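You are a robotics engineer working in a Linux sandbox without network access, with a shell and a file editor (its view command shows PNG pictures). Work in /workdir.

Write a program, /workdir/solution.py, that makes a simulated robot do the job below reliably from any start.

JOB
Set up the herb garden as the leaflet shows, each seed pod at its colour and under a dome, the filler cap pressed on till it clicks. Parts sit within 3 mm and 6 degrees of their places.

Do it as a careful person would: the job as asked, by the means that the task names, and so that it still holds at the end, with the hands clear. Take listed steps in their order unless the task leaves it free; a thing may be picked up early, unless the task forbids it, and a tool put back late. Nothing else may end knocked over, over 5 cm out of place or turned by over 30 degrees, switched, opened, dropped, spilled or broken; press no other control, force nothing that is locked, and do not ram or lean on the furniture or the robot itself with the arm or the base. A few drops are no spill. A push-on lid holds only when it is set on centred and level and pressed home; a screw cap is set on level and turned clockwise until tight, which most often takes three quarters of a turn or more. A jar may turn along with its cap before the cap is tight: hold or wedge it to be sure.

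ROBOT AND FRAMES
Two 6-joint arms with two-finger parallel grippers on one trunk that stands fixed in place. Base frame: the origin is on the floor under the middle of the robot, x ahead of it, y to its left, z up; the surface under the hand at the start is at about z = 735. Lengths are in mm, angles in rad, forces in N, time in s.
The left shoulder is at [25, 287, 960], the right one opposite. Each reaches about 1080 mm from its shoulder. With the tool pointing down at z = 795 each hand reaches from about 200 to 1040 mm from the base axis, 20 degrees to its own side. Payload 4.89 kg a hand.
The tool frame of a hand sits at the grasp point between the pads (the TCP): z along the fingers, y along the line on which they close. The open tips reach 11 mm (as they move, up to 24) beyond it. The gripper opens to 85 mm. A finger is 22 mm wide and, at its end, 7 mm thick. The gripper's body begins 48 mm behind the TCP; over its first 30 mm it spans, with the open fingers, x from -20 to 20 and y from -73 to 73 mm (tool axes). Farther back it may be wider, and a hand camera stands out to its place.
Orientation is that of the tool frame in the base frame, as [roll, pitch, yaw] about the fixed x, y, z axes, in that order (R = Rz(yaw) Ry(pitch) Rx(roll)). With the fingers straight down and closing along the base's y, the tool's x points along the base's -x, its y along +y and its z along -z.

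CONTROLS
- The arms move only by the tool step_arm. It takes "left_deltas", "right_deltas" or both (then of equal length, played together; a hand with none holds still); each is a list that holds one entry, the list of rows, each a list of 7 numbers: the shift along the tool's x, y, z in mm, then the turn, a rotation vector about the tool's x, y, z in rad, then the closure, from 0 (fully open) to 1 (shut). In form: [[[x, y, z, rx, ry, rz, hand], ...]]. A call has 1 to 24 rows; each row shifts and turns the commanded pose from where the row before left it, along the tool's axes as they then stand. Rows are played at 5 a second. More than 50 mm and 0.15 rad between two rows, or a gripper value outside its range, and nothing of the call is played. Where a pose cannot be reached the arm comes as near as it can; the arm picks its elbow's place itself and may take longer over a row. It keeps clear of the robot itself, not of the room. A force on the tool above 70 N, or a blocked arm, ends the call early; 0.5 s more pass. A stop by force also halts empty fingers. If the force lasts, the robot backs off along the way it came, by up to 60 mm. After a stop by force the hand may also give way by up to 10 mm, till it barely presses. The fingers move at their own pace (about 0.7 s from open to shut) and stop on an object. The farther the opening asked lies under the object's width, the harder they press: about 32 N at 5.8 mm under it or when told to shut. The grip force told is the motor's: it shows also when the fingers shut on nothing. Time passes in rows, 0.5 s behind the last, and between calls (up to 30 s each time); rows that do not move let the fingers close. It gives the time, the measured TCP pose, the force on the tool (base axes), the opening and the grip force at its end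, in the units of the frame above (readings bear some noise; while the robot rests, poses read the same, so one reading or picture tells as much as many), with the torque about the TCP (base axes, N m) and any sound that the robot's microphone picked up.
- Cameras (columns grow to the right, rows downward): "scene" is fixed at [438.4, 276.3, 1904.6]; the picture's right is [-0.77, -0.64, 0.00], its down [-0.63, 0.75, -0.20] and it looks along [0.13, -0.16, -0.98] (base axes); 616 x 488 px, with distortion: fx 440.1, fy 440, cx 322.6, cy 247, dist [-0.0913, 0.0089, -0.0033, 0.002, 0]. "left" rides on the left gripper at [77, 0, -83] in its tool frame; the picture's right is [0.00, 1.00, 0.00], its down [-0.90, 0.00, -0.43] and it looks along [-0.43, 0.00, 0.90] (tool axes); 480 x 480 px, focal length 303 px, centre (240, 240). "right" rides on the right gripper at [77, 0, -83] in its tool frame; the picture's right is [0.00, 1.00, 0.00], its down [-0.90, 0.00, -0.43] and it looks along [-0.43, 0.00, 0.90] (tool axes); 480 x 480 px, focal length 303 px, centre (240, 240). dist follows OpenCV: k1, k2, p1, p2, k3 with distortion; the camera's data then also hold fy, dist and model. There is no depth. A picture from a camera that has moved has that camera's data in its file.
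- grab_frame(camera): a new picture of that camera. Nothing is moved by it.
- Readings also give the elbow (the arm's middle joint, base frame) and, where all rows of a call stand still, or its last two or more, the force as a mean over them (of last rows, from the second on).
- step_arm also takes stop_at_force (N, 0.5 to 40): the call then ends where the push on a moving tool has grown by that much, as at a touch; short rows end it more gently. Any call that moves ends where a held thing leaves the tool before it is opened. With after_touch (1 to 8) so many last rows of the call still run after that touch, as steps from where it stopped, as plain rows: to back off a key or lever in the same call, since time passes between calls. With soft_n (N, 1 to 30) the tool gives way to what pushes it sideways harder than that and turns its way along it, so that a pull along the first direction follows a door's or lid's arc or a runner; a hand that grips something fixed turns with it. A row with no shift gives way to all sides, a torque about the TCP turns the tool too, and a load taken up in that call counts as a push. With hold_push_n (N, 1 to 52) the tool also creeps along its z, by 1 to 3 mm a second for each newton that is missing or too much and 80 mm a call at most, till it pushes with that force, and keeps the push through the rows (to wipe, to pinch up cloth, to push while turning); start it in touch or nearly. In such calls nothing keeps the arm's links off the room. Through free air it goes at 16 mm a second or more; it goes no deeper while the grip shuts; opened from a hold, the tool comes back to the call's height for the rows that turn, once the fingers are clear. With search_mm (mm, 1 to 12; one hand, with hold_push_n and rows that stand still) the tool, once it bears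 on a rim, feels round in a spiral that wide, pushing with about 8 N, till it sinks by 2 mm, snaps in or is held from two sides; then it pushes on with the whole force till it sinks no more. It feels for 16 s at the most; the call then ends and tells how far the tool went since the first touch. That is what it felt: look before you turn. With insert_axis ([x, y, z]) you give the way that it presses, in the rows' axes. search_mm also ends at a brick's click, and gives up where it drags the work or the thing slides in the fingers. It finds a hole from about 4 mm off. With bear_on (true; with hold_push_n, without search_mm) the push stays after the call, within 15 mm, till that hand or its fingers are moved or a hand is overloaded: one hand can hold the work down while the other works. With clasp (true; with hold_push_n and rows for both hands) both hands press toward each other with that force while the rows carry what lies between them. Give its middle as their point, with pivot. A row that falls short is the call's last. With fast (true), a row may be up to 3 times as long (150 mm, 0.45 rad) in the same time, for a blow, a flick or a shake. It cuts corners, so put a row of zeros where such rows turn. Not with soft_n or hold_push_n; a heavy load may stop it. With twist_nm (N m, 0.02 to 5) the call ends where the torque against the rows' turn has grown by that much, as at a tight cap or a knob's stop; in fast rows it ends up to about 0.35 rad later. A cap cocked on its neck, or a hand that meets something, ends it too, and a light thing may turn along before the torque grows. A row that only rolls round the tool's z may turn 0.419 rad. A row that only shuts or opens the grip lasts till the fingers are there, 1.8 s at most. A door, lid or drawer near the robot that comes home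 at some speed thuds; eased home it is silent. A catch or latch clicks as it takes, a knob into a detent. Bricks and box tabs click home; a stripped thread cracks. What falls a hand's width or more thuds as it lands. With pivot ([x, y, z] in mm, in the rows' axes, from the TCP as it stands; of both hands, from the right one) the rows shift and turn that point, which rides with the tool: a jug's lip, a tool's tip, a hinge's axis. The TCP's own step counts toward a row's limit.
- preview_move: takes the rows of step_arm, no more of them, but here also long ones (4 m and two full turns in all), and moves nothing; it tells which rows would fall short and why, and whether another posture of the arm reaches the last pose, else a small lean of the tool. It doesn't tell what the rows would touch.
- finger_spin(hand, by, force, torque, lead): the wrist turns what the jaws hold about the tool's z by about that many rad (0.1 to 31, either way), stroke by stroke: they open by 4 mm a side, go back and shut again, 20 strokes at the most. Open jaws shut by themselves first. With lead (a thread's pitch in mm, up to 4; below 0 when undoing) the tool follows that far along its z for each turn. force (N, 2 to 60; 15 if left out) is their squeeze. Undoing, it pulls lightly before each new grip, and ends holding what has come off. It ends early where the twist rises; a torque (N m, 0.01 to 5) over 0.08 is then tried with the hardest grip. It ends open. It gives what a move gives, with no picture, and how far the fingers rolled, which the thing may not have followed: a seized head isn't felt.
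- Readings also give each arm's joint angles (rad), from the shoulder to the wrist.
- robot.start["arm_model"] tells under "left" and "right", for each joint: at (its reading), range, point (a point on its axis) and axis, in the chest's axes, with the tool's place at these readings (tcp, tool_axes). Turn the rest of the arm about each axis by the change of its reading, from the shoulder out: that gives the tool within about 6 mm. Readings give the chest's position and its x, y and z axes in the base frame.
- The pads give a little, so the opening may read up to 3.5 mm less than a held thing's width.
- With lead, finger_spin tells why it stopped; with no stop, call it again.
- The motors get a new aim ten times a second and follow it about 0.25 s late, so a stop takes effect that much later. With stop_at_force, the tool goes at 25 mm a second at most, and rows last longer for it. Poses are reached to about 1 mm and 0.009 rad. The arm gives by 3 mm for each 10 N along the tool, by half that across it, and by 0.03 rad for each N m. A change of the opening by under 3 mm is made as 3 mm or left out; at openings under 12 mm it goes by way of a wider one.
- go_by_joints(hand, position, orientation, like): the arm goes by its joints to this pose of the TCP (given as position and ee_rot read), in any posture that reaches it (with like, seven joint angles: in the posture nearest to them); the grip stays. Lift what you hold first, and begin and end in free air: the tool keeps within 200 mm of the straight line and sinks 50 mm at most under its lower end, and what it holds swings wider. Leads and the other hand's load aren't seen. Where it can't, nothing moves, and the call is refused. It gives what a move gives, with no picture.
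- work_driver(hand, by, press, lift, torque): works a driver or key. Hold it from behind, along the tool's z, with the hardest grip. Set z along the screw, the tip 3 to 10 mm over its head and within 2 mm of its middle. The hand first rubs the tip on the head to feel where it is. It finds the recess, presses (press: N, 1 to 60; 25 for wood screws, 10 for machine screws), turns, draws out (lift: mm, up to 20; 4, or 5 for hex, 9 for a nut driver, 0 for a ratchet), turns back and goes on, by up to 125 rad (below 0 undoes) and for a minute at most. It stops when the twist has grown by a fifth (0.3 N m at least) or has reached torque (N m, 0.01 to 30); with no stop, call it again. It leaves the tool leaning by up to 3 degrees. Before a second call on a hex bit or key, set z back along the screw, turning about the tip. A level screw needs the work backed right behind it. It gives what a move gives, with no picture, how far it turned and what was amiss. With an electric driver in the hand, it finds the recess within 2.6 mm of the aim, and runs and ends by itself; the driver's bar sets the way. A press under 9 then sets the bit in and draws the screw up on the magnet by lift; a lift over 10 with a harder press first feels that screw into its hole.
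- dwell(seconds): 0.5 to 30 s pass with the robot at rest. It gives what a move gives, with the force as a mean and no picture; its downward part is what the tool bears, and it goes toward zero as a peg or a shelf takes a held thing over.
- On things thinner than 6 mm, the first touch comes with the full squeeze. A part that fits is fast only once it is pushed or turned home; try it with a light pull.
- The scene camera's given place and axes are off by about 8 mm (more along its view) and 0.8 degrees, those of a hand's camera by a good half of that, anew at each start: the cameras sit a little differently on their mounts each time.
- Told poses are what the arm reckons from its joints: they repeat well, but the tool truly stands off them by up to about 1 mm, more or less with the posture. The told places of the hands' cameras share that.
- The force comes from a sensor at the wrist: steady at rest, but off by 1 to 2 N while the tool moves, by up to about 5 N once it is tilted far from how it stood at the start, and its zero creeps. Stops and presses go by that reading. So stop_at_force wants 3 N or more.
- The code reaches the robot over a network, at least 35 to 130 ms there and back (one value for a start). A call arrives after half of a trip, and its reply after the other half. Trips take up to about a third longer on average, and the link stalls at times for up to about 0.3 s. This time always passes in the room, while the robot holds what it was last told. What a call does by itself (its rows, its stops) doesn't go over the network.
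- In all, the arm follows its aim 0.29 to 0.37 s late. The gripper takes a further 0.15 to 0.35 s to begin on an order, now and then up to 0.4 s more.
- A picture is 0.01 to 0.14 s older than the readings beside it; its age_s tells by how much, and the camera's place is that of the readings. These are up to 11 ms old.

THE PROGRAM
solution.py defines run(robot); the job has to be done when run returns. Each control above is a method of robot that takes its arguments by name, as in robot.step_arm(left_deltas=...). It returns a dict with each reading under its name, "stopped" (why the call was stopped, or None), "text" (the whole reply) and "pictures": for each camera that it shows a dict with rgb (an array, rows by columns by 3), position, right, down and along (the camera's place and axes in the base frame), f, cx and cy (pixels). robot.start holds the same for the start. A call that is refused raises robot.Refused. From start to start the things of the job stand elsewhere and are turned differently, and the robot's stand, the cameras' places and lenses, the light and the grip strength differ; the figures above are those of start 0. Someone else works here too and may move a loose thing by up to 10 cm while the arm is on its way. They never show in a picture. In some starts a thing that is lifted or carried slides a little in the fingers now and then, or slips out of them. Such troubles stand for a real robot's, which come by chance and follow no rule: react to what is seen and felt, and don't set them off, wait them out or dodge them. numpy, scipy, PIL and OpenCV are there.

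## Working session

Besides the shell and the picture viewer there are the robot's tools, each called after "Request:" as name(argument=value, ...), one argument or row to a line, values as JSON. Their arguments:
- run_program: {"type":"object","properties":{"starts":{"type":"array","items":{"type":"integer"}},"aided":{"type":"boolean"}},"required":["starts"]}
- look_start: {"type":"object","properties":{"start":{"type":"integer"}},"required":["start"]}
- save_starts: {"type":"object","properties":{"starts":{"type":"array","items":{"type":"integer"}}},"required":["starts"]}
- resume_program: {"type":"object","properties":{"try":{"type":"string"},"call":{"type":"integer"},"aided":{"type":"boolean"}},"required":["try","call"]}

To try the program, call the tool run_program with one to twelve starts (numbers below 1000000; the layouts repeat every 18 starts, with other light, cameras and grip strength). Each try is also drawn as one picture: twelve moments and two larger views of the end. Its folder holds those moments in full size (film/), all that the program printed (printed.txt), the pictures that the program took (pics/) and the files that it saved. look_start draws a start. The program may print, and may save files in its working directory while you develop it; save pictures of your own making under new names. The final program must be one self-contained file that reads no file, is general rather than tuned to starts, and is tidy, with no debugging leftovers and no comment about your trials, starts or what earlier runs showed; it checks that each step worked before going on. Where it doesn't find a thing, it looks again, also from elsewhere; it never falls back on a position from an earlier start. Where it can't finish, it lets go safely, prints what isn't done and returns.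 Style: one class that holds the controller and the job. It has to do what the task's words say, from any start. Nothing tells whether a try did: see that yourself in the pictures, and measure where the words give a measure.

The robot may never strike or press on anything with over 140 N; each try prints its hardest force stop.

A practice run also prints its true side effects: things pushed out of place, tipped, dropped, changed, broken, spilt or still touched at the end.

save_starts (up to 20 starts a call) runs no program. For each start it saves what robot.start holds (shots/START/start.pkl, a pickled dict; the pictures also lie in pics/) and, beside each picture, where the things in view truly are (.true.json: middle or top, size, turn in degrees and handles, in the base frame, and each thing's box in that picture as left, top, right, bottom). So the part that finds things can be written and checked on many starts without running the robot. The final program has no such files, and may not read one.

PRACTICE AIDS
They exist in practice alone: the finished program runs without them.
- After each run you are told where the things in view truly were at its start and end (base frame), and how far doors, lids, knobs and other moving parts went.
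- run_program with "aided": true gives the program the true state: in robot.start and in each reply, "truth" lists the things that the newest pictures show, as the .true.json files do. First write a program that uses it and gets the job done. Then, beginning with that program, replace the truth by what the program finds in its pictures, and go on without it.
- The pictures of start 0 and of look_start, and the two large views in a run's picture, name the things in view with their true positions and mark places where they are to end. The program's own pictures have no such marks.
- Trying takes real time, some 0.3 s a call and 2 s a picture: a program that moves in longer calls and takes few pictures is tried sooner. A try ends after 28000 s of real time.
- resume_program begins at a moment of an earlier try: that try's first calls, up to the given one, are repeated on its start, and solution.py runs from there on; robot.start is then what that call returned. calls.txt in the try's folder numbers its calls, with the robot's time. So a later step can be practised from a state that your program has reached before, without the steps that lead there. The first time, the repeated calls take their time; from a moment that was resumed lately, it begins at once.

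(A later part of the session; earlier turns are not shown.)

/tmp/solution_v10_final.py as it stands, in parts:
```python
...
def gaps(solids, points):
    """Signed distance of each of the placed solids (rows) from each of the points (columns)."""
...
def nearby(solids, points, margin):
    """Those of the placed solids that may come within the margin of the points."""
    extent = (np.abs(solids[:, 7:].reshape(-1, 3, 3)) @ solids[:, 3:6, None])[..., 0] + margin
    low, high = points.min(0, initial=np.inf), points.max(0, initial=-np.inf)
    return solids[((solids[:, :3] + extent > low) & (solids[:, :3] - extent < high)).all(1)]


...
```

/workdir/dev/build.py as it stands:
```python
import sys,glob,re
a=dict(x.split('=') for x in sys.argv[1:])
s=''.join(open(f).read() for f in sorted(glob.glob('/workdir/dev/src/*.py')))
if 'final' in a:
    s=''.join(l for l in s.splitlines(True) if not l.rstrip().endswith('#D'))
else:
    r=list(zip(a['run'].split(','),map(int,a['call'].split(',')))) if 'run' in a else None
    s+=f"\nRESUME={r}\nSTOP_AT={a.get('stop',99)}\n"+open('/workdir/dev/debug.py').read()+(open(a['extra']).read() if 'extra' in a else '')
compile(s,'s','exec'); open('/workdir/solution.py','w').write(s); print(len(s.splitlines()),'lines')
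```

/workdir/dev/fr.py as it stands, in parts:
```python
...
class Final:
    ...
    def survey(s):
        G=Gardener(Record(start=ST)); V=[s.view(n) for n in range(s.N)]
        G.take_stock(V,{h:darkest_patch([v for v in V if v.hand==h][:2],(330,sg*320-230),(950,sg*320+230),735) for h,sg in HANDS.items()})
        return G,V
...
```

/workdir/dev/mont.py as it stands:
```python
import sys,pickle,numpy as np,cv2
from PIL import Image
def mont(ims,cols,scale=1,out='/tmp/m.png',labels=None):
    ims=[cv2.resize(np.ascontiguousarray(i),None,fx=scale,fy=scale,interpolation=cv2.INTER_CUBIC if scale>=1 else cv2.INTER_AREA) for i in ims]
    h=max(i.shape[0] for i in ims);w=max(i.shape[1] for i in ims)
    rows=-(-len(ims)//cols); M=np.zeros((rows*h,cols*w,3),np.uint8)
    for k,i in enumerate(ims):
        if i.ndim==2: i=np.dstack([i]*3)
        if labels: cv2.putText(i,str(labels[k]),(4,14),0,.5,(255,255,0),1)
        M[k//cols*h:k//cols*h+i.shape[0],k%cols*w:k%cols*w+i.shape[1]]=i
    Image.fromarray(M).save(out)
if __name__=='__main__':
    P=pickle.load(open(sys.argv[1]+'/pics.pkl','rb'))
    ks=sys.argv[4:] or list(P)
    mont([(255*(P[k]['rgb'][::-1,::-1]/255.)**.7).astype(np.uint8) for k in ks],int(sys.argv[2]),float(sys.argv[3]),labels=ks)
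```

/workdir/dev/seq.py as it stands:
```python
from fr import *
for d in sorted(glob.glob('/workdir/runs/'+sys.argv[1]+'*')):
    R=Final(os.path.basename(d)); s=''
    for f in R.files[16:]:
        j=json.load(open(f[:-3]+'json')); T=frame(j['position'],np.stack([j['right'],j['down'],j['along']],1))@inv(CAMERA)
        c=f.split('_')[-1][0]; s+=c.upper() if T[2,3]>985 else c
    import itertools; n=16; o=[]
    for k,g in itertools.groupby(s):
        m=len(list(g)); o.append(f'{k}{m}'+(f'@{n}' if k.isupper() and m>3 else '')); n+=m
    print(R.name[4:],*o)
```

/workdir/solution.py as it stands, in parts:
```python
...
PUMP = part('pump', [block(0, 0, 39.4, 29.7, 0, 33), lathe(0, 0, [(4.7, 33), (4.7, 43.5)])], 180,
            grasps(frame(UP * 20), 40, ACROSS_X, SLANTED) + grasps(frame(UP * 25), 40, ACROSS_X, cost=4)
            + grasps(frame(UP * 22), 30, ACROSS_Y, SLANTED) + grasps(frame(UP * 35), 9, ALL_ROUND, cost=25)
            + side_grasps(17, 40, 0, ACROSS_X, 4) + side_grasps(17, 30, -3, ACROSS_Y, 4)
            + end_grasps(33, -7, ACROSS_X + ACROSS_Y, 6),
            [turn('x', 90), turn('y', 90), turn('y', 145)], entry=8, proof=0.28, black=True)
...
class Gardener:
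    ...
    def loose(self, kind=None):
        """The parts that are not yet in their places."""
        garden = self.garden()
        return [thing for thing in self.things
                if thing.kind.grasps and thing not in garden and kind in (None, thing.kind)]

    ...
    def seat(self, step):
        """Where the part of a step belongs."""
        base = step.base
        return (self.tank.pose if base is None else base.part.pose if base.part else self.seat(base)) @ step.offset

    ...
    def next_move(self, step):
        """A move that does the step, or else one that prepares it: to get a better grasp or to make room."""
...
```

```bash
cd /workdir; sed -n 1325,1803p solution.py
```

```text
    def assembly(self, things):
        """Those of these things that are not clear, as one shape in the tank's frame."""
        return shape([as_piece(thing.kind.seated, inv(self.tank.pose) @ thing.pose)
                      for thing in things if not thing.kind.clear], period=360)

    def side_view(self, holder):
        """A picture by the free hand, with its camera shifted so that it shows the garden where the other knows it."""
        view, tank = self.snap(OTHER[holder]), self.tank.pose
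        view.fingers = np.vstack([view.fingers, placed(hand_shape(round(self.width(holder))).solids, self.aim[holder])])
        seen = fit(self.assembly(self.garden()), tank, [view], self.opaque(*self.garden()), ANY_WAY[:, :3] / 4)
        view.pose = tank @ inv(seen) @ view.pose
        return view

    def register(self, views, reach, unchecked=()):
        """Moves the garden to where the views show its checked parts, up to reach mm away; tells whether they do."""
        garden, tank = self.garden(), self.tank.pose
        checked = [thing for thing in garden if thing not in unchecked]
        whole, others, starts = self.assembly(checked), self.opaque(*checked), [tank]
        if reach > 20:
            starts += search(whole, [frame()], tank[:2, 3] - reach, tank[:2, 3] + reach, self.table, views, 2)
        elif reach:
            near, turned = np.linspace(-reach, reach, 29), [tank @ turn('z', yaw) for yaw in range(-6, 7)]
            starts.append(likeliest(whole, turned, grid(near, near, [0]), views))
        pose, score, count = best_fit(whole, starts, views, others, UPRIGHT if reach else UPRIGHT / (8, 8, 30, 300))
        for thing in garden if score > SEATED_PROOF and count > 25 else ():
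            thing.pose = pose @ inv(tank) @ thing.pose
        return score > SEATED_PROOF or count < 250

    def in_place(self, step, pose):
        """Whether a part in this pose sits as the step wants it."""
        kind, off = step.kind, inv(self.seat(step)) @ pose
        top = kind.middle + UP * kind.size / 2
        yaw = (yaw_of(off) + 45) % kind.period - 45 if kind.period else 0
        return (norm(apply(off, top) - top) < kind.leeway and abs(yaw) < 6 and tilt_of(pose) < kind.slant
                and (apply(off, kind.points) - kind.points)[:, 2].max() < kind.rise)

    def sits(self, step, views):
        """Measures a seated part again; tells whether it is in its place, as far as the views show it."""
        kind, seat, others = step.kind.seated, self.seat(step), self.opaque(step.part)
        starts = [seat, *(frame((*way, 0)) @ seat for way in 2.2 * CIRCLE[::9])]
        bare = kind.large and len(views) > 1 and not any(other.base is step and other.part for other in self.steps)
        how = (ANY_WAY, (4, 3, 2, 1.5)) if bare else (SLIDING / 5, (2, 2, 1.5))
        pose, score, count = best_fit(kind, starts, views, others, *how)
        shows = score > (0.55 if kind.black else 1) * SEATED_PROOF and not off_colour(kind, pose, views, others)
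        fine = shows and self.in_place(step, pose)
        if kind is POD:
            fine &= tint(apply(pose, POD_TOP), views, others) @ step.hue > 0.22
        if fine and count > 60 and len(views) > 1:
            pose = raised(pose, seat[2, 3] - pose[2, 3])
            # What goes onto a small part follows its play only half way, so that the offsets do not add up.
            step.part.pose = pose if kind.large else frame((pose - seat)[:3, 3] / 2) @ seat
        return fine or count < 20 + 10 * len(views)

    def inspect(self, hand, angles, steps):
        """Measures the garden from these sides; gives those of the steps whose parts are not in their places."""
        centre = apply(self.tank.pose, (0, 10, 60 + 45 * (self.loose(POST) == [])))
        views = self.look_at(hand, centre, angles, 270)
        if not self.register(views, 18, [step.part for step in steps if step.kind.large]):
            self.register(views, 130)
            raise Mishap('the tank is not where it was')
        for step in self.steps:
            if step.kind is POD and step.base.base.part and len(self.loose(POD)) == len(HOLES):
                strip = STRIP + (step.base.offset[0, 3], 0, 0)
                step.hue = unit(tint(apply(step.base.base.part.pose, strip), views, self.opaque()))
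        return [step for step in self.steps if step.part and not self.sits(step, views) and step in steps]

    # ------------------------------------------------------------ planning

    def room(self, *without, also=()):
        """Everything that a hand has to keep clear of, as solids and as points on edges."""
        behind = [] if self.leaflet.pose is None else [frame((middle_of(self.leaflet)[0], 0, self.table))]
        furniture = np.vstack([BEAM, self.board(), *(placed(BEHIND_LEAFLET, pose) for pose in behind)])
        solids, points = [furniture, placed(TABLE_TOP, frame(UP * self.table))], [np.zeros((0, 3))]
        for thing in (*self.located(*without), *also):
            wobbly = thing in self.loose(POST) and tilt_of(thing.pose) < 20
            solids.append(placed(grown(thing.kind.solids, 3 * wobbly), thing.pose))
            points.append(apply(thing.pose, thing.kind.points))
        return Record(solids=np.vstack(solids), points=np.vstack(points), furniture=furniture)

    def way_out(self, thing, *without):
        """The least step aside after which a thing can be lifted past the others, or None if it is covered."""
        own, points = placed(thing.kind.solids, thing.pose), apply(thing.pose, thing.kind.points)
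        others = [other for other in self.located(thing, *without) if other in self.loose()]
        solids = np.vstack([NOTHING, *(placed(other.kind.solids, other.pose) for other in others)])
        edges = np.vstack([points[:0], *(apply(other.pose, other.kind.points) for other in others)])
        edges = edges[((edges > points.min(0) - 15) & (edges < points.max(0) + 15))[:, :2].all(1)]
        everything = self.room(thing, *without).solids

        def overlap(shift):
            return -min(distances(solids, points + shift, 0).min(), distances(own, edges - shift, 0).min(initial=0))

        for step in [np.zeros(3)] + [np.r_[size * way, 3] for size in (6, 12) for way in CIRCLE[::3]]:
            if step.any() and distances(everything, points + step, 0).min() < 0:
                continue
            if all(overlap(step + lift * UP) <= (0 if step.any() else 1.5) for lift in range(4, 80, 4)):
                return step
        return None

    def plan(self, thing, start, goal, *without):
        """The roomiest way to carry a thing from start to goal in one grasp; its cost is infinite if there is none."""
        kind, best, known = thing.kind, Record(cost=np.inf), {}
        aside = self.way_out(thing, *without) if start is thing.pose else np.zeros(3)
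        if aside is None:
            return best
        rooms = [self.room(thing, *without, also=[Record(kind=kind, pose=pose)]) for pose in (start, goal)]
        tops = [apply(pose, kind.points)[:, 2].max() for pose in (start, goal)]

        def stop(hand, tool, width, end):
            """At one end of the way: the cost, how far to open, and the shift that takes the open fingers clear."""
            key = (hand, width, end, np.round(tool + 1e-4, 2).astype(np.float32).tobytes())
            if key not in known:
                away = unit(UP - tool[2, 1] * tool[:3, 1]) * max(tops[end] - tool[2, 3] + 55, 60)
                missed = any(norm((pose - tool)[:2, 3]) < 60 and norm((pose - tool)[:3, :3]) < 0.4
                             for pose in self.out_of_reach[hand])
                cost, opening = strain(hand, tool) + 200 * missed, None
                if cost < np.inf:
                    crowds = {width + slack: crowding(hand, tool, width + slack, rooms[end]) for slack in (5, 9, 16)}
                    opening = min(crowds, key=crowds.get)
                    free = crowds[width + 5] < np.inf and all(
                        crowding(hand, frame(share * away) @ tool, opening, rooms[end]) < np.inf
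                        for share in (0.15, 0.35, 0.6, 1))
                    cost += crowds[opening] if free else np.inf
                known[key] = Record(cost=cost, opening=opening, away=away)
            return known[key]

        goals = np.array([goal @ turn('z', yaw) for yaw in range(0, 360, kind.period or 15)])
        nearer = min(HANDS, key=lambda hand: norm(self.trays[hand].last_seen - start[:3, 3]))
        options = [(grasp.cost + 25 * (hand != nearer), hand, grasp) for hand in HANDS for grasp in kind.grasps]
        if self.held and start is self.held.thing.pose:
            options = [(0, self.held.hand, Record(pose=inv(thing.in_hand), width=self.held.grasp.width))]
        bounds = [cost + strain(hand, start @ grasp.pose)
                  + leaning(min(goals @ grasp.pose, key=lambda tool: tool[2, 2])) for cost, hand, grasp in options]
        for index in np.argsort(bounds):
            cost, hand, grasp = options[index]
            if bounds[index] + 3 >= best.cost:
                break
            pick = stop(hand, start @ grasp.pose, grasp.width, 0)
            for end in goals if cost + pick.cost < best.cost else ():
                place = stop(hand, end @ grasp.pose, grasp.width, 1)
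                if cost + pick.cost + place.cost < best.cost:
                    best = Record(cost=cost + pick.cost + place.cost, thing=thing, hand=hand, grasp=grasp,
                                  pick=pick, place=place, aside=aside, goal=end, step=None)
        return best

    def free_spots(self, thing):
        """For each way in which a thing can rest, the best place on the table to put it down for a while."""
        kind, room = thing.kind, self.room(thing)
        hull = ConvexHull(room.points[::5, :2])
        spots = grid(np.arange(330, 900, 20), np.arange(-600, 600, 20), [self.table])
        solids = room.solids[room.solids[:, 2] > self.table]
        across = [np.linspace(-0.5, 0.5, 2 + int(size / 50)) for size in kind.size[:2]]
        body = kind.middle + kind.size * grid(*across, (-0.5, -0.2, 0.2, 0.5))
        for pose in headings(kind, kind.lying + [frame()] * (kind is not POST), 45):
            points = (spots[:, None] + apply(pose, body)).reshape(-1, 3)
            on_table = (points[:, :2] @ hull.equations[:, :2].T + hull.equations[:, 2]).max(1) < 0
            space = (distances(solids, points, 70) * on_table).reshape(len(spots), -1).min(1)
            best = np.argmax(space - 0.05 * norm(spots - thing.pose[:3, 3], axis=1))
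            if space[best] > 12:
                yield frame(spots[best]) @ pose
        # A large flat part seldom finds a free spot, but it can make way where it lies.
        if kind.rims and not self.held and tilt_of(thing.pose) < 5:
            shifted = [frame((*way, 0)) @ thing.pose for way in 30 * CIRCLE]
            yield max(shifted, key=lambda pose: distances(solids, apply(pose, kind.points) + 15 * UP, 20).min())

    def plan_parking(self, thing, *without):
        """The best move of a thing to a free spot, with the cost of its move from there to its seat added."""
        seat = self.seat(next(step for step in self.steps if step.kind is thing.kind and not step.part))
        best = Record(cost=np.inf)
        for spot in self.free_spots(thing):
            move = self.plan(thing, thing.pose, spot, *without)
            if move.cost + EXTRA_MOVE < best.cost:
                move.cost += EXTRA_MOVE + min(self.plan(thing, spot, seat, *without).cost, LAST_RESORT + tilt_of(spot))
                best = min(best, move, key=cost_of)
        return best

    def parts_for(self, step):
        """The loose parts that would do for a step: for a seed pod, the one with the colour of its strip."""
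        parts = [thing for thing in self.loose(step.kind) if thing.pose is not None]
        if step.kind is POD and parts:
            waiting = [other for other in self.steps if other.kind is POD and not other.part]
            likeness = np.array([[other.hue @ pod.hue for pod in parts] for other in waiting])
            parts = [parts[pod] for row, pod in zip(*linear_sum_assignment(-likeness)) if waiting[row] is step]
        return parts

    def next_move(self, step):
        """A move that does the step, or else one that prepares it: to get a better grasp or to make room."""
        seat, best = self.seat(step), Record(cost=np.inf)
        parts = sorted(self.parts_for(step), key=lambda thing: tilt_of(thing.pose))
        if self.held:
            thing = self.held.thing
            if thing in parts and thing.misses < 2:
                best = self.plan(thing, thing.pose, seat)
                best.step = step
            return best if best.cost < np.inf else self.plan_parking(thing)
        for thing in parts:
            if best.cost > ROOMY / 2:
                best = min(best, self.plan(thing, thing.pose, seat), key=cost_of)
        best.step = step
        for thing in parts if best.cost > ROOMY else ():
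            best = min(best, self.plan_parking(thing), key=cost_of)
            for other in self.located(thing):
                if other in self.loose() and distances(placed(other.kind.solids, other.pose),
                                                       apply(thing.pose, thing.kind.points), 80).min() < 80:
                    eased = self.plan(thing, thing.pose, seat, other).cost
                    if min(eased, best.cost) > LAST_RESORT:
                        eased = self.plan_parking(thing, other).cost
                    if eased + EXTRA_MOVE < best.cost:
                        move = self.plan_parking(other)
                        move.cost += eased - EXTRA_MOVE
                        best = min(best, move, key=cost_of)
        return best

    # ------------------------------------------------------------ handling

    def confirm(self, thing, view):
        """Updates where a thing is from a close view; tells whether it is still about where it was."""
        kind, others, near = thing.kind, self.opaque(thing), np.arange(-8, 8.1, 0.8)
        pose = fit(kind, likeliest(kind, [thing.pose], grid(near, near, [0]), [view], 0.008), [view], others, SLIDING,
                   (3, 2, 1.5))
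        there = match(kind, pose, [view], others)[0] > 0.75 * kind.proof
        if there:
            thing.pose = pose
        return there

    def check_hold(self, thing, views):
        """Updates how a held thing sits in the hand, if it looks different; gives how far it has moved."""
        looks, others, tool = thing.kind if len(views) > 1 else thing.looks, self.opaque(thing), views[0].tool
        before = tool @ thing.in_hand
        now = slid(looks, before, views, others)
        score = match(looks, now, views, others)[0]
        gain = score - match(looks, before, views, others)[0]
        moved = norm(apply(now, looks.points) - apply(before, looks.points), axis=1).max()
        refined = looks is thing.kind and gain > 0 and moved < 3 * len(views)
        changed = refined or gain > np.clip(0.4 * score, 0.12, 0.2) / len(views) and moved > 1.5
        thing.pose = now if changed else before
        thing.in_hand = inv(tool) @ thing.pose
        return moved * changed

    def let_go(self, hand, stop):
        """Opens the fingers as far as there is room and takes them clear."""
        self.held = None
        self.set_fingers(hand, stop.opening)
        self.move(hand, frame(stop.away) @ self.aim[hand], stride=15)

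    def holds_as_planned(self, move, tool):
        """Whether the fingers, sent to this tool pose, have the thing as the grasp wants it, by feel and by sight."""
        hand, thing, kind = move.hand, move.thing, move.thing.kind
        if not self.gripping(hand) or self.width(hand) > move.grasp.width + 2.5:
            return False
        view, others = self.snap(hand), self.opaque(thing)
        thing.in_hand = frame(apply(inv(view.tool), tool[:3, 3]) * (1, 0, 1)) @ inv(move.grasp.pose)
        # Unless the view shows much of a large part, the grasp places it better, and only later changes count.
        well_seen = kind.large and match(kind, view.tool @ thing.in_hand, [view], others)[1] > 55
        thing.looks = kind if well_seen else as_seen(kind, view.tool @ thing.in_hand, view, others)
        moved = self.check_hold(thing, [view])
        score, count = match(thing.looks, thing.pose, [view], others)
        return moved < 8 and (count < 25 or score > 0.9 * kind.proof)

    def pick_up(self, move):
        hand, thing, grasp = move.hand, move.thing, move.grasp
        name, planned = thing.kind.name, thing.pose
        self.take_turn(hand)
        self.opening[hand] = move.pick.opening
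        self.travel(hand, frame(move.pick.away) @ thing.pose @ grasp.pose)
        if not self.confirm(thing, self.snap(hand)) or spacing(planned, thing.pose) > 4:
            self.lose(thing)
            raise Mishap(f'the {name} is not where it was')
        tool = thing.pose @ grasp.pose
        arrived = self.move(hand, frame(0.8 * move.pick.away) @ tool, tool, stride=5, stop_at_force=5)
        if arrived:
            self.set_fingers(hand, grasp.width - thing.kind.squeeze)
        else:
            self.out_of_reach[hand].append(tool)
        if not (arrived and self.holds_as_planned(move, tool)):
            self.let_go(hand, move.pick)
            self.lose(thing)
            raise Mishap(f'the fingers did not get hold of the {name}')
        self.held, thing.misses, move.origin = move, 0, frame(move.aside) @ self.aim[hand]
        self.move(hand, move.origin, raised(move.origin, 30), stride=10)

    def put_back(self, move):
        """Sets the held thing down where it was picked up."""
        self.take_turn(move.hand)
        self.travel(move.hand, raised(move.origin, 45))
        if self.lower(move.hand, move.origin[2, 3]) == np.inf:
            raise Mishap(f'the {move.thing.kind.name} could not be put back')
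        self.let_go(move.hand, move.pick)
        self.lose(move.thing)

    def lower(self, hand, level, entry=0, spiral=0):
        """Lowers a held thing by touch; gives how far above a level the tool stopped, infinite if it met nothing.

        A part that has to go entry mm into its seat is pushed on for as long as that helps.
        If it stays on the rim, it is moved round in a spiral that many mm wide.
        """
        short, searched = np.inf, False
        for force in (4, 8, 8, 8, 8, 8, 8):
            start = self.aim[hand]
            if self.move(hand, raised(start, level - 16 - start[2, 3]), stride=2.5, stop_at_force=force):
                return np.inf
            gained, short = short - (self.aim[hand][2, 3] - level), self.aim[hand][2, 3] - level
            if short < 2.5 or not entry or gained < 1.5 and (searched or short < entry / 2):
                break
            if gained < 1.5:
                down = (-start[2, :3]).tolist()
                self.play(hand, np.zeros((3, 6)), hold_push_n=10, search_mm=spiral, insert_axis=down)
                self.aim[hand], self.inspected = self.measured(hand), None
                short, searched = np.inf, True
        return short

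    def watch(self, holder, target):
        """Brings the free hand's camera to where it sees a target from the side; tells whether there is room."""
        tool = side_viewpoint(holder, self.aim[holder], target, self.table + 255, self.room())
        if tool is not None:
            self.opening[OTHER[holder]] = WIDE_OPEN
            self.travel(OTHER[holder], tool)
        return tool is not None

    def set_down(self, move):
        """Brings the held thing to its seat or to a free spot, aiming by the camera and lowering by touch."""
        hand, thing, step = move.hand, move.thing, move.step
        name, entry, goal = thing.kind.name, thing.kind.entry if step else 4, move.goal
        spin = inv(self.seat(step)) @ goal if step else None
        self.take_turn(hand)
        self.travel(hand, raised(goal @ inv(thing.in_hand), entry + 16))
        watched = step and thing.kind is POST and self.watch(hand, thing.pose[:3, 3])
        for _ in range(3):
            views = [self.snap(hand), *([self.side_view(hand)] if watched else [])]
            if self.check_hold(thing, views) > 12:
                return
            if step and not self.register(views[:1], 0):
                raise Mishap('the tank is not where it was')
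            goal = self.seat(step) @ spin if step else goal
            tool = goal @ inv(thing.pose) @ self.aim[hand]
            aimed = norm((goal - thing.pose)[:2, 3]) < 0.7
            self.move(hand, raised(tool, entry + 7), stride=10)
            if aimed or not step:
                break
        self.heard, level = '', tool[2, 3] + CAP_STROKE * (thing.kind is CAP)
        if self.lower(hand, level, entry if step else 0, thing.kind.spiral) > (thing.kind.drop if step else 8):
            thing.misses += 1
            self.move(hand, raised(tool, entry + 20), stride=5)
            raise Mishap(f'the {name} did not go down into its place')
        if step and thing.kind is DECK:
            self.draw_back(hand)
        if step and thing.kind is HOOD:
            self.square_up(hand, step.base)
        self.let_go(hand, move.place)
        thing.pose, thing.misses = goal, 0
        if step:
            self.finish(hand, step, thing)
            if not self.sits(step, [self.snap(hand)]):
                self.inspected = None
        else:
            self.lose(thing)

    def draw_back(self, hand):
        """Squares the held deck on the tank's back wall, so that its front edge cannot stay on the rim."""
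        tool = self.aim[hand]
        for shift in (2.2, 1.2):
            self.move(hand, frame(shift * self.tank.pose[:3, 1]) @ tool, stride=1)

    def square_up(self, hand, post):
        """Turns the held hood square to the tank; the post under it has some play in its socket."""
        angle = np.radians(yaw_of(inv(self.held.thing.pose) @ self.tank.pose))
        self.move(hand, nudged(self.aim[hand], np.r_[0, 0, 0, angle * UP], self.held.thing.pose[:3, 3]))
        post.part.pose = self.seat(post)

    def finish(self, hand, step, thing):
        """Counts a step as done with this part; the cap has to click first."""
        thing.pose = self.seat(step)
        if thing.kind is CAP and 'snap' not in self.heard:
            self.press_home(hand, thing)
            if 'snap' not in self.heard:
                thing.misses += 1
                self.lose(thing)
                raise Mishap('the filler cap did not click')
        step.part = thing

    def press_home(self, hand, cap):
        """Presses the cap with the shut fingertips, a little harder each time, till it clicks."""
        touching = apply(cap.pose, UP * (CAP.size[2] + CAP_STROKE + tip_reach(0)))
        tool = min((tool_down(touching, yaw) for yaw in ALL_ROUND), key=lambda tool: strain(hand, tool))
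        self.take_turn(hand)
        self.set_fingers(hand, 0)
        self.travel(hand, raised(tool, 25))
        for depth in np.arange(0, 32, 2.5):
            if 'snap' in self.heard or self.force(hand)[2] > 55 or not self.move(hand, raised(tool, -depth), stride=3):
                break
        self.move(hand, raised(tool, 55), stride=10)
        self.set_fingers(hand, WIDE_OPEN)

    # ------------------------------------------------------------ the job

    def check_work(self, hand):
        """Inspects the garden; a part that is amiss counts as loose again, unless it is fast or under others."""
        latest = [step.kind for step in self.steps if step.part][-1:]
        uppermost = [step for step in self.steps if step.kind in (*latest, DOME) and step.kind is not CAP]
        doubtful = self.inspect(hand, THREE_SIDES, uppermost)
        amiss = doubtful and self.inspect(hand, np.add(ALL_SIDES, (15, 0)), doubtful)
        for step in amiss:
            self.lose(step.part)
            step.part.misses, step.part = 2, None
        if amiss:
            raise Mishap(f'the {amiss[0].kind.name} does not sit right')

    def advance(self, step):
        """Does the next thing that a step needs."""
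        if self.tank.last_seen is None:
            return self.survey()
        if not self.held:
            for thing in self.missing():
                needed = thing.kind is step.kind and (step.kind is POD or not self.parts_for(step))
                if needed or thing is self.tank or thing.sought_at is not step.kind:
                    thing.sought_at = step.kind
                    return self.look_for(thing, step)
            for thing in self.parts_for(step):
                if thing.misses < 2 and self.in_place(step, thing.pose):
                    self.inspected = None
                    return self.finish('left', step, thing)
        move = self.next_move(step)
        hand = move.hand if move.cost < np.inf else 'left'
        if self.inspected != (hand, step.kind):
            self.check_work(hand)
            self.inspected = (hand, step.kind)
        elif move.cost == np.inf:
            if self.held:
                self.put_back(self.held)
            for thing in self.parts_for(step):
                self.lose(thing)
            raise Mishap(f'there is no way to bring the {step.kind.name} to its place')
        else:
            if not self.held:
                self.pick_up(move)
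            self.set_down(move)

    def work(self):
        """Takes the steps in their order, then checks the last; gives what stopped the work, if anything did."""
        while True:
            step = next((step for step in self.steps if not step.part), None)
            counted = step or self.steps[-1]
            counted.tries += 1
            try:
                if not step:
                    return self.check_work('right')
                self.advance(step)
            except Exception as mishap:  # also where a picture shows too little to reckon with
                if counted.tries > PATIENCE:
                    return mishap
                if self.held:
                    self.inspected = None
            if counted.tries > 2 * PATIENCE:
                return Mishap(f'the {counted.kind.name} took too many tries')

    def withdraw(self):
        """Puts back whatever is still held, or else sets it down where it is, and takes both hands away."""
        with suppress(Mishap):
            if self.held:
                self.put_back(self.held)
        with suppress(Mishap):
            if self.held:
                hand, tool = self.held.hand, self.aim[self.held.hand]
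                self.move(hand, raised(tool, self.table - tool[2, 3]), stride=5, stop_at_force=4)
                self.let_go(hand, Record(opening=self.held.pick.opening, away=120 * UP))
        for hand in HANDS:
            with suppress(Mishap):
                self.stand_aside(hand)

    def run(self):
        trouble = self.work()
        self.withdraw()
        if trouble:
            print(f'Stopped: {trouble}. Not done:', ', '.join(step.kind.name for step in self.steps if not step.part))
        else:
            print('The herb garden is set up.')


def run(robot):
    Gardener(robot).run()
```

```bash
cd /workdir/dev; sed -n 195,222p ../solution.py; head -20 off.py; cat > mem.py <<'E'
from fr import *
import resource,time,tracemalloc
rss=lambda: resource.getrusage(resource.RUSAGE_SELF).ru_maxrss//1024
R=Final(sys.argv[1]); print('cal',rss()); t=time.time(); G,V=R.survey(); print('survey',rss(),time.time()-t)
s0=G.steps[0]; p=G.loose(PUMP)[0]; p.pose=G.seat(s0); s0.part=p
t=time.time(); m=G.next_move(G.steps[1]); print('deck plan',rss(),time.time()-t,m.cost,m.thing.kind.name,m.step is not None, m.goal[:3,3])
E
python mem.py 054_start202
```

```text
    return placed(kind.solids, pose), moved


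def in_solid_axes(solids, points):
    return (points[None] - solids[:, None, :3]) @ solids[:, 7:].reshape(-1, 3, 3)


def gaps(solids, points):
    """Signed distance of each of the placed solids (rows) from each of the points (columns)."""
    local = np.abs(in_solid_axes(solids, points))
    is_round = solids[:, 6] > 0
    local[is_round, :, 0] = np.hypot(local[is_round, :, 0], local[is_round, :, 1])
    local[is_round, :, 1] = 0
    x, y, z = np.moveaxis(local - solids[:, None, 3:6], -1, 0)
    outside = np.sqrt(np.maximum(x, 0) ** 2 + np.maximum(y, 0) ** 2 + np.maximum(z, 0) ** 2)
    return outside + np.minimum(np.maximum(np.maximum(x, y), z), 0)


def nearby(solids, points, margin):
    """Those of the placed solids that may come within the margin of the points."""
    extent = (np.abs(solids[:, 7:].reshape(-1, 3, 3)) @ solids[:, 3:6, None])[..., 0] + margin
    low, high = points.min(0, initial=np.inf), points.max(0, initial=-np.inf)
    return solids[((solids[:, :3] + extent > low) & (solids[:, :3] - extent < high)).all(1)]


def distances(solids, points, limit):
    """Signed distance of each point from the nearest of the placed solids, up to a limit."""
    return gaps(nearby(solids, points, limit), points).min(0, initial=limit)
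import os; os.environ['OMP_NUM_THREADS']='1'; os.environ['OPENBLAS_NUM_THREADS']='1'
import pickle,sys,glob,json,time
_s=''.join(open(f).read() for f in sorted(glob.glob(os.environ.get('SRC','/workdir/dev/src')+'/*.py'))); open('/tmp/all.py','w').write(_s); exec(compile(_s,'/tmp/all.py','exec'))
cv2.setNumThreads(1)
from mont import mont
np.set_printoptions(suppress=True,precision=2,linewidth=200)
gam=lambda im,g=.7:(255*(np.clip(im,0,255)/255.)**g).astype(np.uint8)
def at(x,y,z,yaw): return frame((x,y,z))@turn('z',yaw)
F4=np.diag([5,5,5,0,0,.1])[:,[0,1,2,5]]; F6=np.diag([5,5,5,.1,.1,.1]);F3=F4[:,[0,1,3]]
def crop(kind,pose,v,size=460,others=NOTHING,pad=20):
    _,p,n=visible_edges(kind,pose,v,others); uv=project(v,p); a=project(v,apply(pose,kind.edges[:,:3])).clip(0,480); c=(a.min(0)+a.max(0))/2; s=size/((a.max(0)-a.min(0)).max()+pad)
    im=cv2.warpAffine(gam(v.rgb),np.array([[s,0,size/2-s*c[0]],[0,s,size/2-s*c[1]]]),(size,size),flags=cv2.INTER_CUBIC)
    for q in (uv-c)*s+size/2: cv2.circle(im,tuple(np.round(q*8).astype(int)),8,(255,0,0),-1,cv2.LINE_AA,3)
    return im[::-1,::-1].copy()
def overlay(things,v,s=2):
    im=cv2.resize(gam(v.rgb),None,fx=s,fy=s,interpolation=cv2.INTER_CUBIC)
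    for i,(kind,pose) in enumerate(things):
        _,p,n=visible_edges(kind,pose,v,NOTHING)
        for q in (project(v,p)+.5)*s-.5: cv2.circle(im,tuple(np.round(q*8).astype(int)),6,[(255,0,0),(0,255,0),(255,0,255),(0,255,255)][i%4],-1,cv2.LINE_AA,3)
    return im[::-1,::-1].copy()
cal 327
survey 327 41.338330030441284
deck plan 1632 41.69995045661926 49.58410334038042 lamp post False [450. 139. 742.]
```

```bash
cd /workdir/dev; f=$(grep -l "^def distances" src/*.py); python - "$f" <<'E'
import sys
f=sys.argv[1]; s=open(f).read()
a="    return gaps(nearby(solids, points, limit), points).min(0, initial=limit)\n"
b="""    batches = np.array_split(points, 1 + len(points) // 1500)
    return np.concatenate([gaps(nearby(solids, batch, limit), batch).min(0, initial=limit) for batch in batches])
"""
if a in s:
    assert s.count(a)==1; open(f,'w').write(s.replace(a,b))
E
grep -n "^def distances" -A5 $f; grep -n "gaps(\|hidden(" src/*.py; python mem.py 054_start202
```

```text
182:def distances(solids, points, limit):
183-    """Signed distance of each point from the nearest of the placed solids, up to a limit."""
184-    batches = np.array_split(points, 1 + len(points) // 1500)
185-    return np.concatenate([gaps(nearby(solids, batch, limit), batch).min(0, initial=limit) for batch in batches])
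186-
187-
src/10_geometry.py:164:def gaps(solids, points):
src/10_geometry.py:185:    return np.concatenate([gaps(nearby(solids, batch, limit), batch).min(0, initial=limit) for batch in batches])
src/10_geometry.py:188:def hidden(solids, points, eye):
src/20_robot.py:139:    clearances = np.r_[gaps(nearby(room.solids, points, 12), points).min(1),
src/30_vision.py:80:    index = index[~hidden(blockers, points[index], view.pose[:3, 3])]
src/30_vision.py:216:               and not hidden(view.fingers, point[None], view.pose[:3, 3])[0]]
src/30_vision.py:251:    seen = [colours(view, points[~hidden(solids, points, view.pose[:3, 3])]) / view.rgb.mean()
src/30_vision.py:274:    seen = np.array([in_picture(view, project(view, points)) & ~hidden(view.fingers, points, view.pose[:3, 3])
cal 98
survey 316 39.97661805152893
deck plan 320 11.733266830444336 49.58410334038042 lamp post False [450. 139. 742.]
```

```bash
cd /workdir/dev; python seq.py 054; cat fin.py | head -40
```

```text
start200 L3 l4 L3 l5 L3 l4 L3 l23 R3 r27 R3 r24 L4@121 l1 L1 R1 L1 R1 L1 R1 L1 R3 r2 R7@138
start201 L4@16 l2 L5@22 l1 L5@28 l5 L3 l5 L3 l4 L3 l22 L5@78 l5 R3 r26 R3 r24 R3 r2 R1 L1 R1 L1 R1 L1 R4@155 r2 R1 r1 R4@163
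start202 L3 l3 L5@22 l4
start203 L3 l4 L3 l5 L3 l5 L3 l25 R3 r22 R3 r21 L3 l2 L5@121 l2 L1 R1 L1 R1 L1 R3 r2 R6@138
start204 L3 l5 L3 l4 L3 l6 L3 l22 R3 r24 R3 r24 L4@119 l1 L1 R1 L1 R1 L1 R1 L1 R3 r2 R1 r1 R4@138
start205 L3 l4 L3 l4 L3 l4 L3 l24 R3 r25 R3 r24 L3 l2 L1 R1 L1 R1 L1 R1 L1 R3 r2 R1 r1 R4@138
start206 L3 l4 L3 l4 L3 l4 L3 l23 R3 r24 R3 r24 L4@117 l1 L1 R1 L1 R1 L1 R1 L1 R3 r2 R6@134
start207 L3 l4 L3 l5 L3 l6 L3 l25 R3 r24 R3 r24 L3 l2 L5@127 l3 R1 l1 R1 l1 R1 L1 R3 r2 R6@146
start208 L3 l4 L3 l5 L3 l4 L3 l23 R3 r25 R3 r25 L4@120 l1 L1 R1 L1 R1 L1 R3 r2 R6@135
start209 L3 l5 L3 l5 L3 l4 L3 l27 R3 r27 R3 r23 L3 l3 R1 l1 R1 L1 R3 r2 R6@140
from fr import *
for name in sys.argv[1:]:
    R=Final(name); n=len(R.files); V=[R.view(i) for i in range(n-3,n)]; S=[R.view(i) for i in range(16)]
    G=Gardener(Record(start=ST)); c=sum(darkest_patch([v for v in S if v.hand==h][:2],(330,sg*320-230),(950,sg*320+230),735) for h,sg in HANDS.items())/2
    G.find(TANK,c,150,S)
    for s,t in zip(G.steps,G.things[4:]): s.part=t; t.pose=G.seat(s)
    G.register(V,18,[s.part for s in G.steps[-2:]]); out=[]
    for s in G.steps[-2:]:
        seat=G.seat(s); k=s.kind
        p,sc,ct=best_fit(k,[seat]+[frame(d)@seat for d in np.vstack([3*np.eye(3),-3*np.eye(3)])],V,G.opaque(s.part),ANY_WAY if k is HOOD else ANY_WAY[:,[0,1,3,4,5]])
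        L=inv(seat)@p; out.append(f'{k.name} d={(apply(L,k.middle)-k.middle).round(1)} yaw {yaw_of(L):.1f} tilt {tilt_of(p):.1f} ({sc:.2f})')
    print(name,n,*out,flush=True)
    whole=G.assembly(G.garden()[:-2]); K=with_edges(whole,whole.edges.copy()); best=max(V,key=lambda v:sum(len(visible_edges(DOME,s.part.pose,v,G.opaque())[0]) for s in G.steps if s.kind is DOME))
    a=project(best,apply(G.tank.pose,whole.points)).clip(0,480); c=(a.min(0)+a.max(0))/2; s=480/((a.max(0)-a.min(0)).max()+10)
    im=cv2.warpAffine(gam(best.rgb),np.array([[s,0,240-s*c[0]],[0,s,240-s*c[1]]]),(480,480),flags=cv2.INTER_CUBIC)[::-1,::-1,::-1].copy(); cv2.putText(im,name[4:],(4,20),0,.7,(255,255,255),2); cv2.imwrite(f'/tmp/f_{name}.png',im)
```

```bash
cd /workdir/dev; cp -r src /tmp/src_v11; python build.py final=1; cp ../solution.py /tmp/solution_v11_final.py; awk 'length>120' ../solution.py; ls ../runs | grep ^054 | grep -v 202 | xargs -P2 -n5 python fin.py; cat > fm.py <<'E'
import cv2,glob,sys,numpy as np
I=[cv2.imread(f) for p in sys.argv[1:] for f in sorted(glob.glob(f'/tmp/f_{p}_*.png'))]
while len(I)%4: I.append(0*I[0])
cv2.imwrite('/tmp/fm.png',np.vstack([np.hstack(I[i:i+4]) for i in range(0,len(I),4)]))
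E
python fm.py 054
```

```text
1804 lines
054_start206 140 lamp post d=[-3.4  0.1 -0. ] yaw -0.2 tilt 2.6 (0.64) lamp hood d=[-1.1 -2.  -1.4] yaw -0.3 tilt 1.8 (0.63)
054_start200 145 lamp post d=[-1.9 -0.7 -0. ] yaw -1.0 tilt 1.2 (0.71) lamp hood d=[-1.1 -2.1 -1.2] yaw 0.1 tilt 1.7 (0.58)
054_start207 152 lamp post d=[-2.1  0.3  3. ] yaw -0.1 tilt 1.6 (0.77) lamp hood d=[-1.4 -1.8 -2.2] yaw 0.0 tilt 2.0 (0.63)
054_start201 167 lamp post d=[-1.1 -0.3  0. ] yaw -0.0 tilt 1.2 (0.69) lamp hood d=[-0.5 -1.9 -1.5] yaw -0.2 tilt 1.9 (0.65)
054_start208 141 lamp post d=[-2.3  0.1  3. ] yaw -0.3 tilt 1.4 (0.69) lamp hood d=[-0.9 -1.9 -1.1] yaw -0.3 tilt 2.1 (0.62)
054_start203 144 lamp post d=[-2.5  1.2  0. ] yaw -0.2 tilt 0.4 (0.72) lamp hood d=[-0.5 -1.5 -2. ] yaw -0.1 tilt 1.8 (0.66)
054_start204 142 lamp post d=[-2.6  0.9  3. ] yaw -0.1 tilt 2.2 (0.74) lamp hood d=[-0.4 -1.5 -1.7] yaw -0.1 tilt 1.6 (0.62)
054_start205 142 lamp post d=[-0.1 -0.5  3. ] yaw -0.0 tilt 0.5 (0.73) lamp hood d=[-0.5 -1.5 -1.4] yaw -0.5 tilt 1.6 (0.68)
Traceback (most recent call last):
  File "/workdir/dev/fin.py", line 6, in <module>
    for s,t in zip(G.steps,G.things[4:]): s.part=t; t.pose=G.seat(s)
                                                           ~~~~~~^^^
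  File "/tmp/all.py", line 1108, in seat
    return (self.tank.pose if base is None else base.part.pose if base.part else self.seat(base)) @ step.offset
           ~~~~~~~~~~~~~~~~~~~~~~~~~~~~~~~~~~~~~~~~~~~~~~~~~~~~~~~~~~~~~~~~~~~~~~~~~~~~~~~~~~~~~~~^~~~~~~~~~~~~
ValueError: matmul: Input operand 0 does not have enough dimensions (has 0, gufunc core with signature (n?,k),(k,m?)->(n?,m?) requires 1)
```

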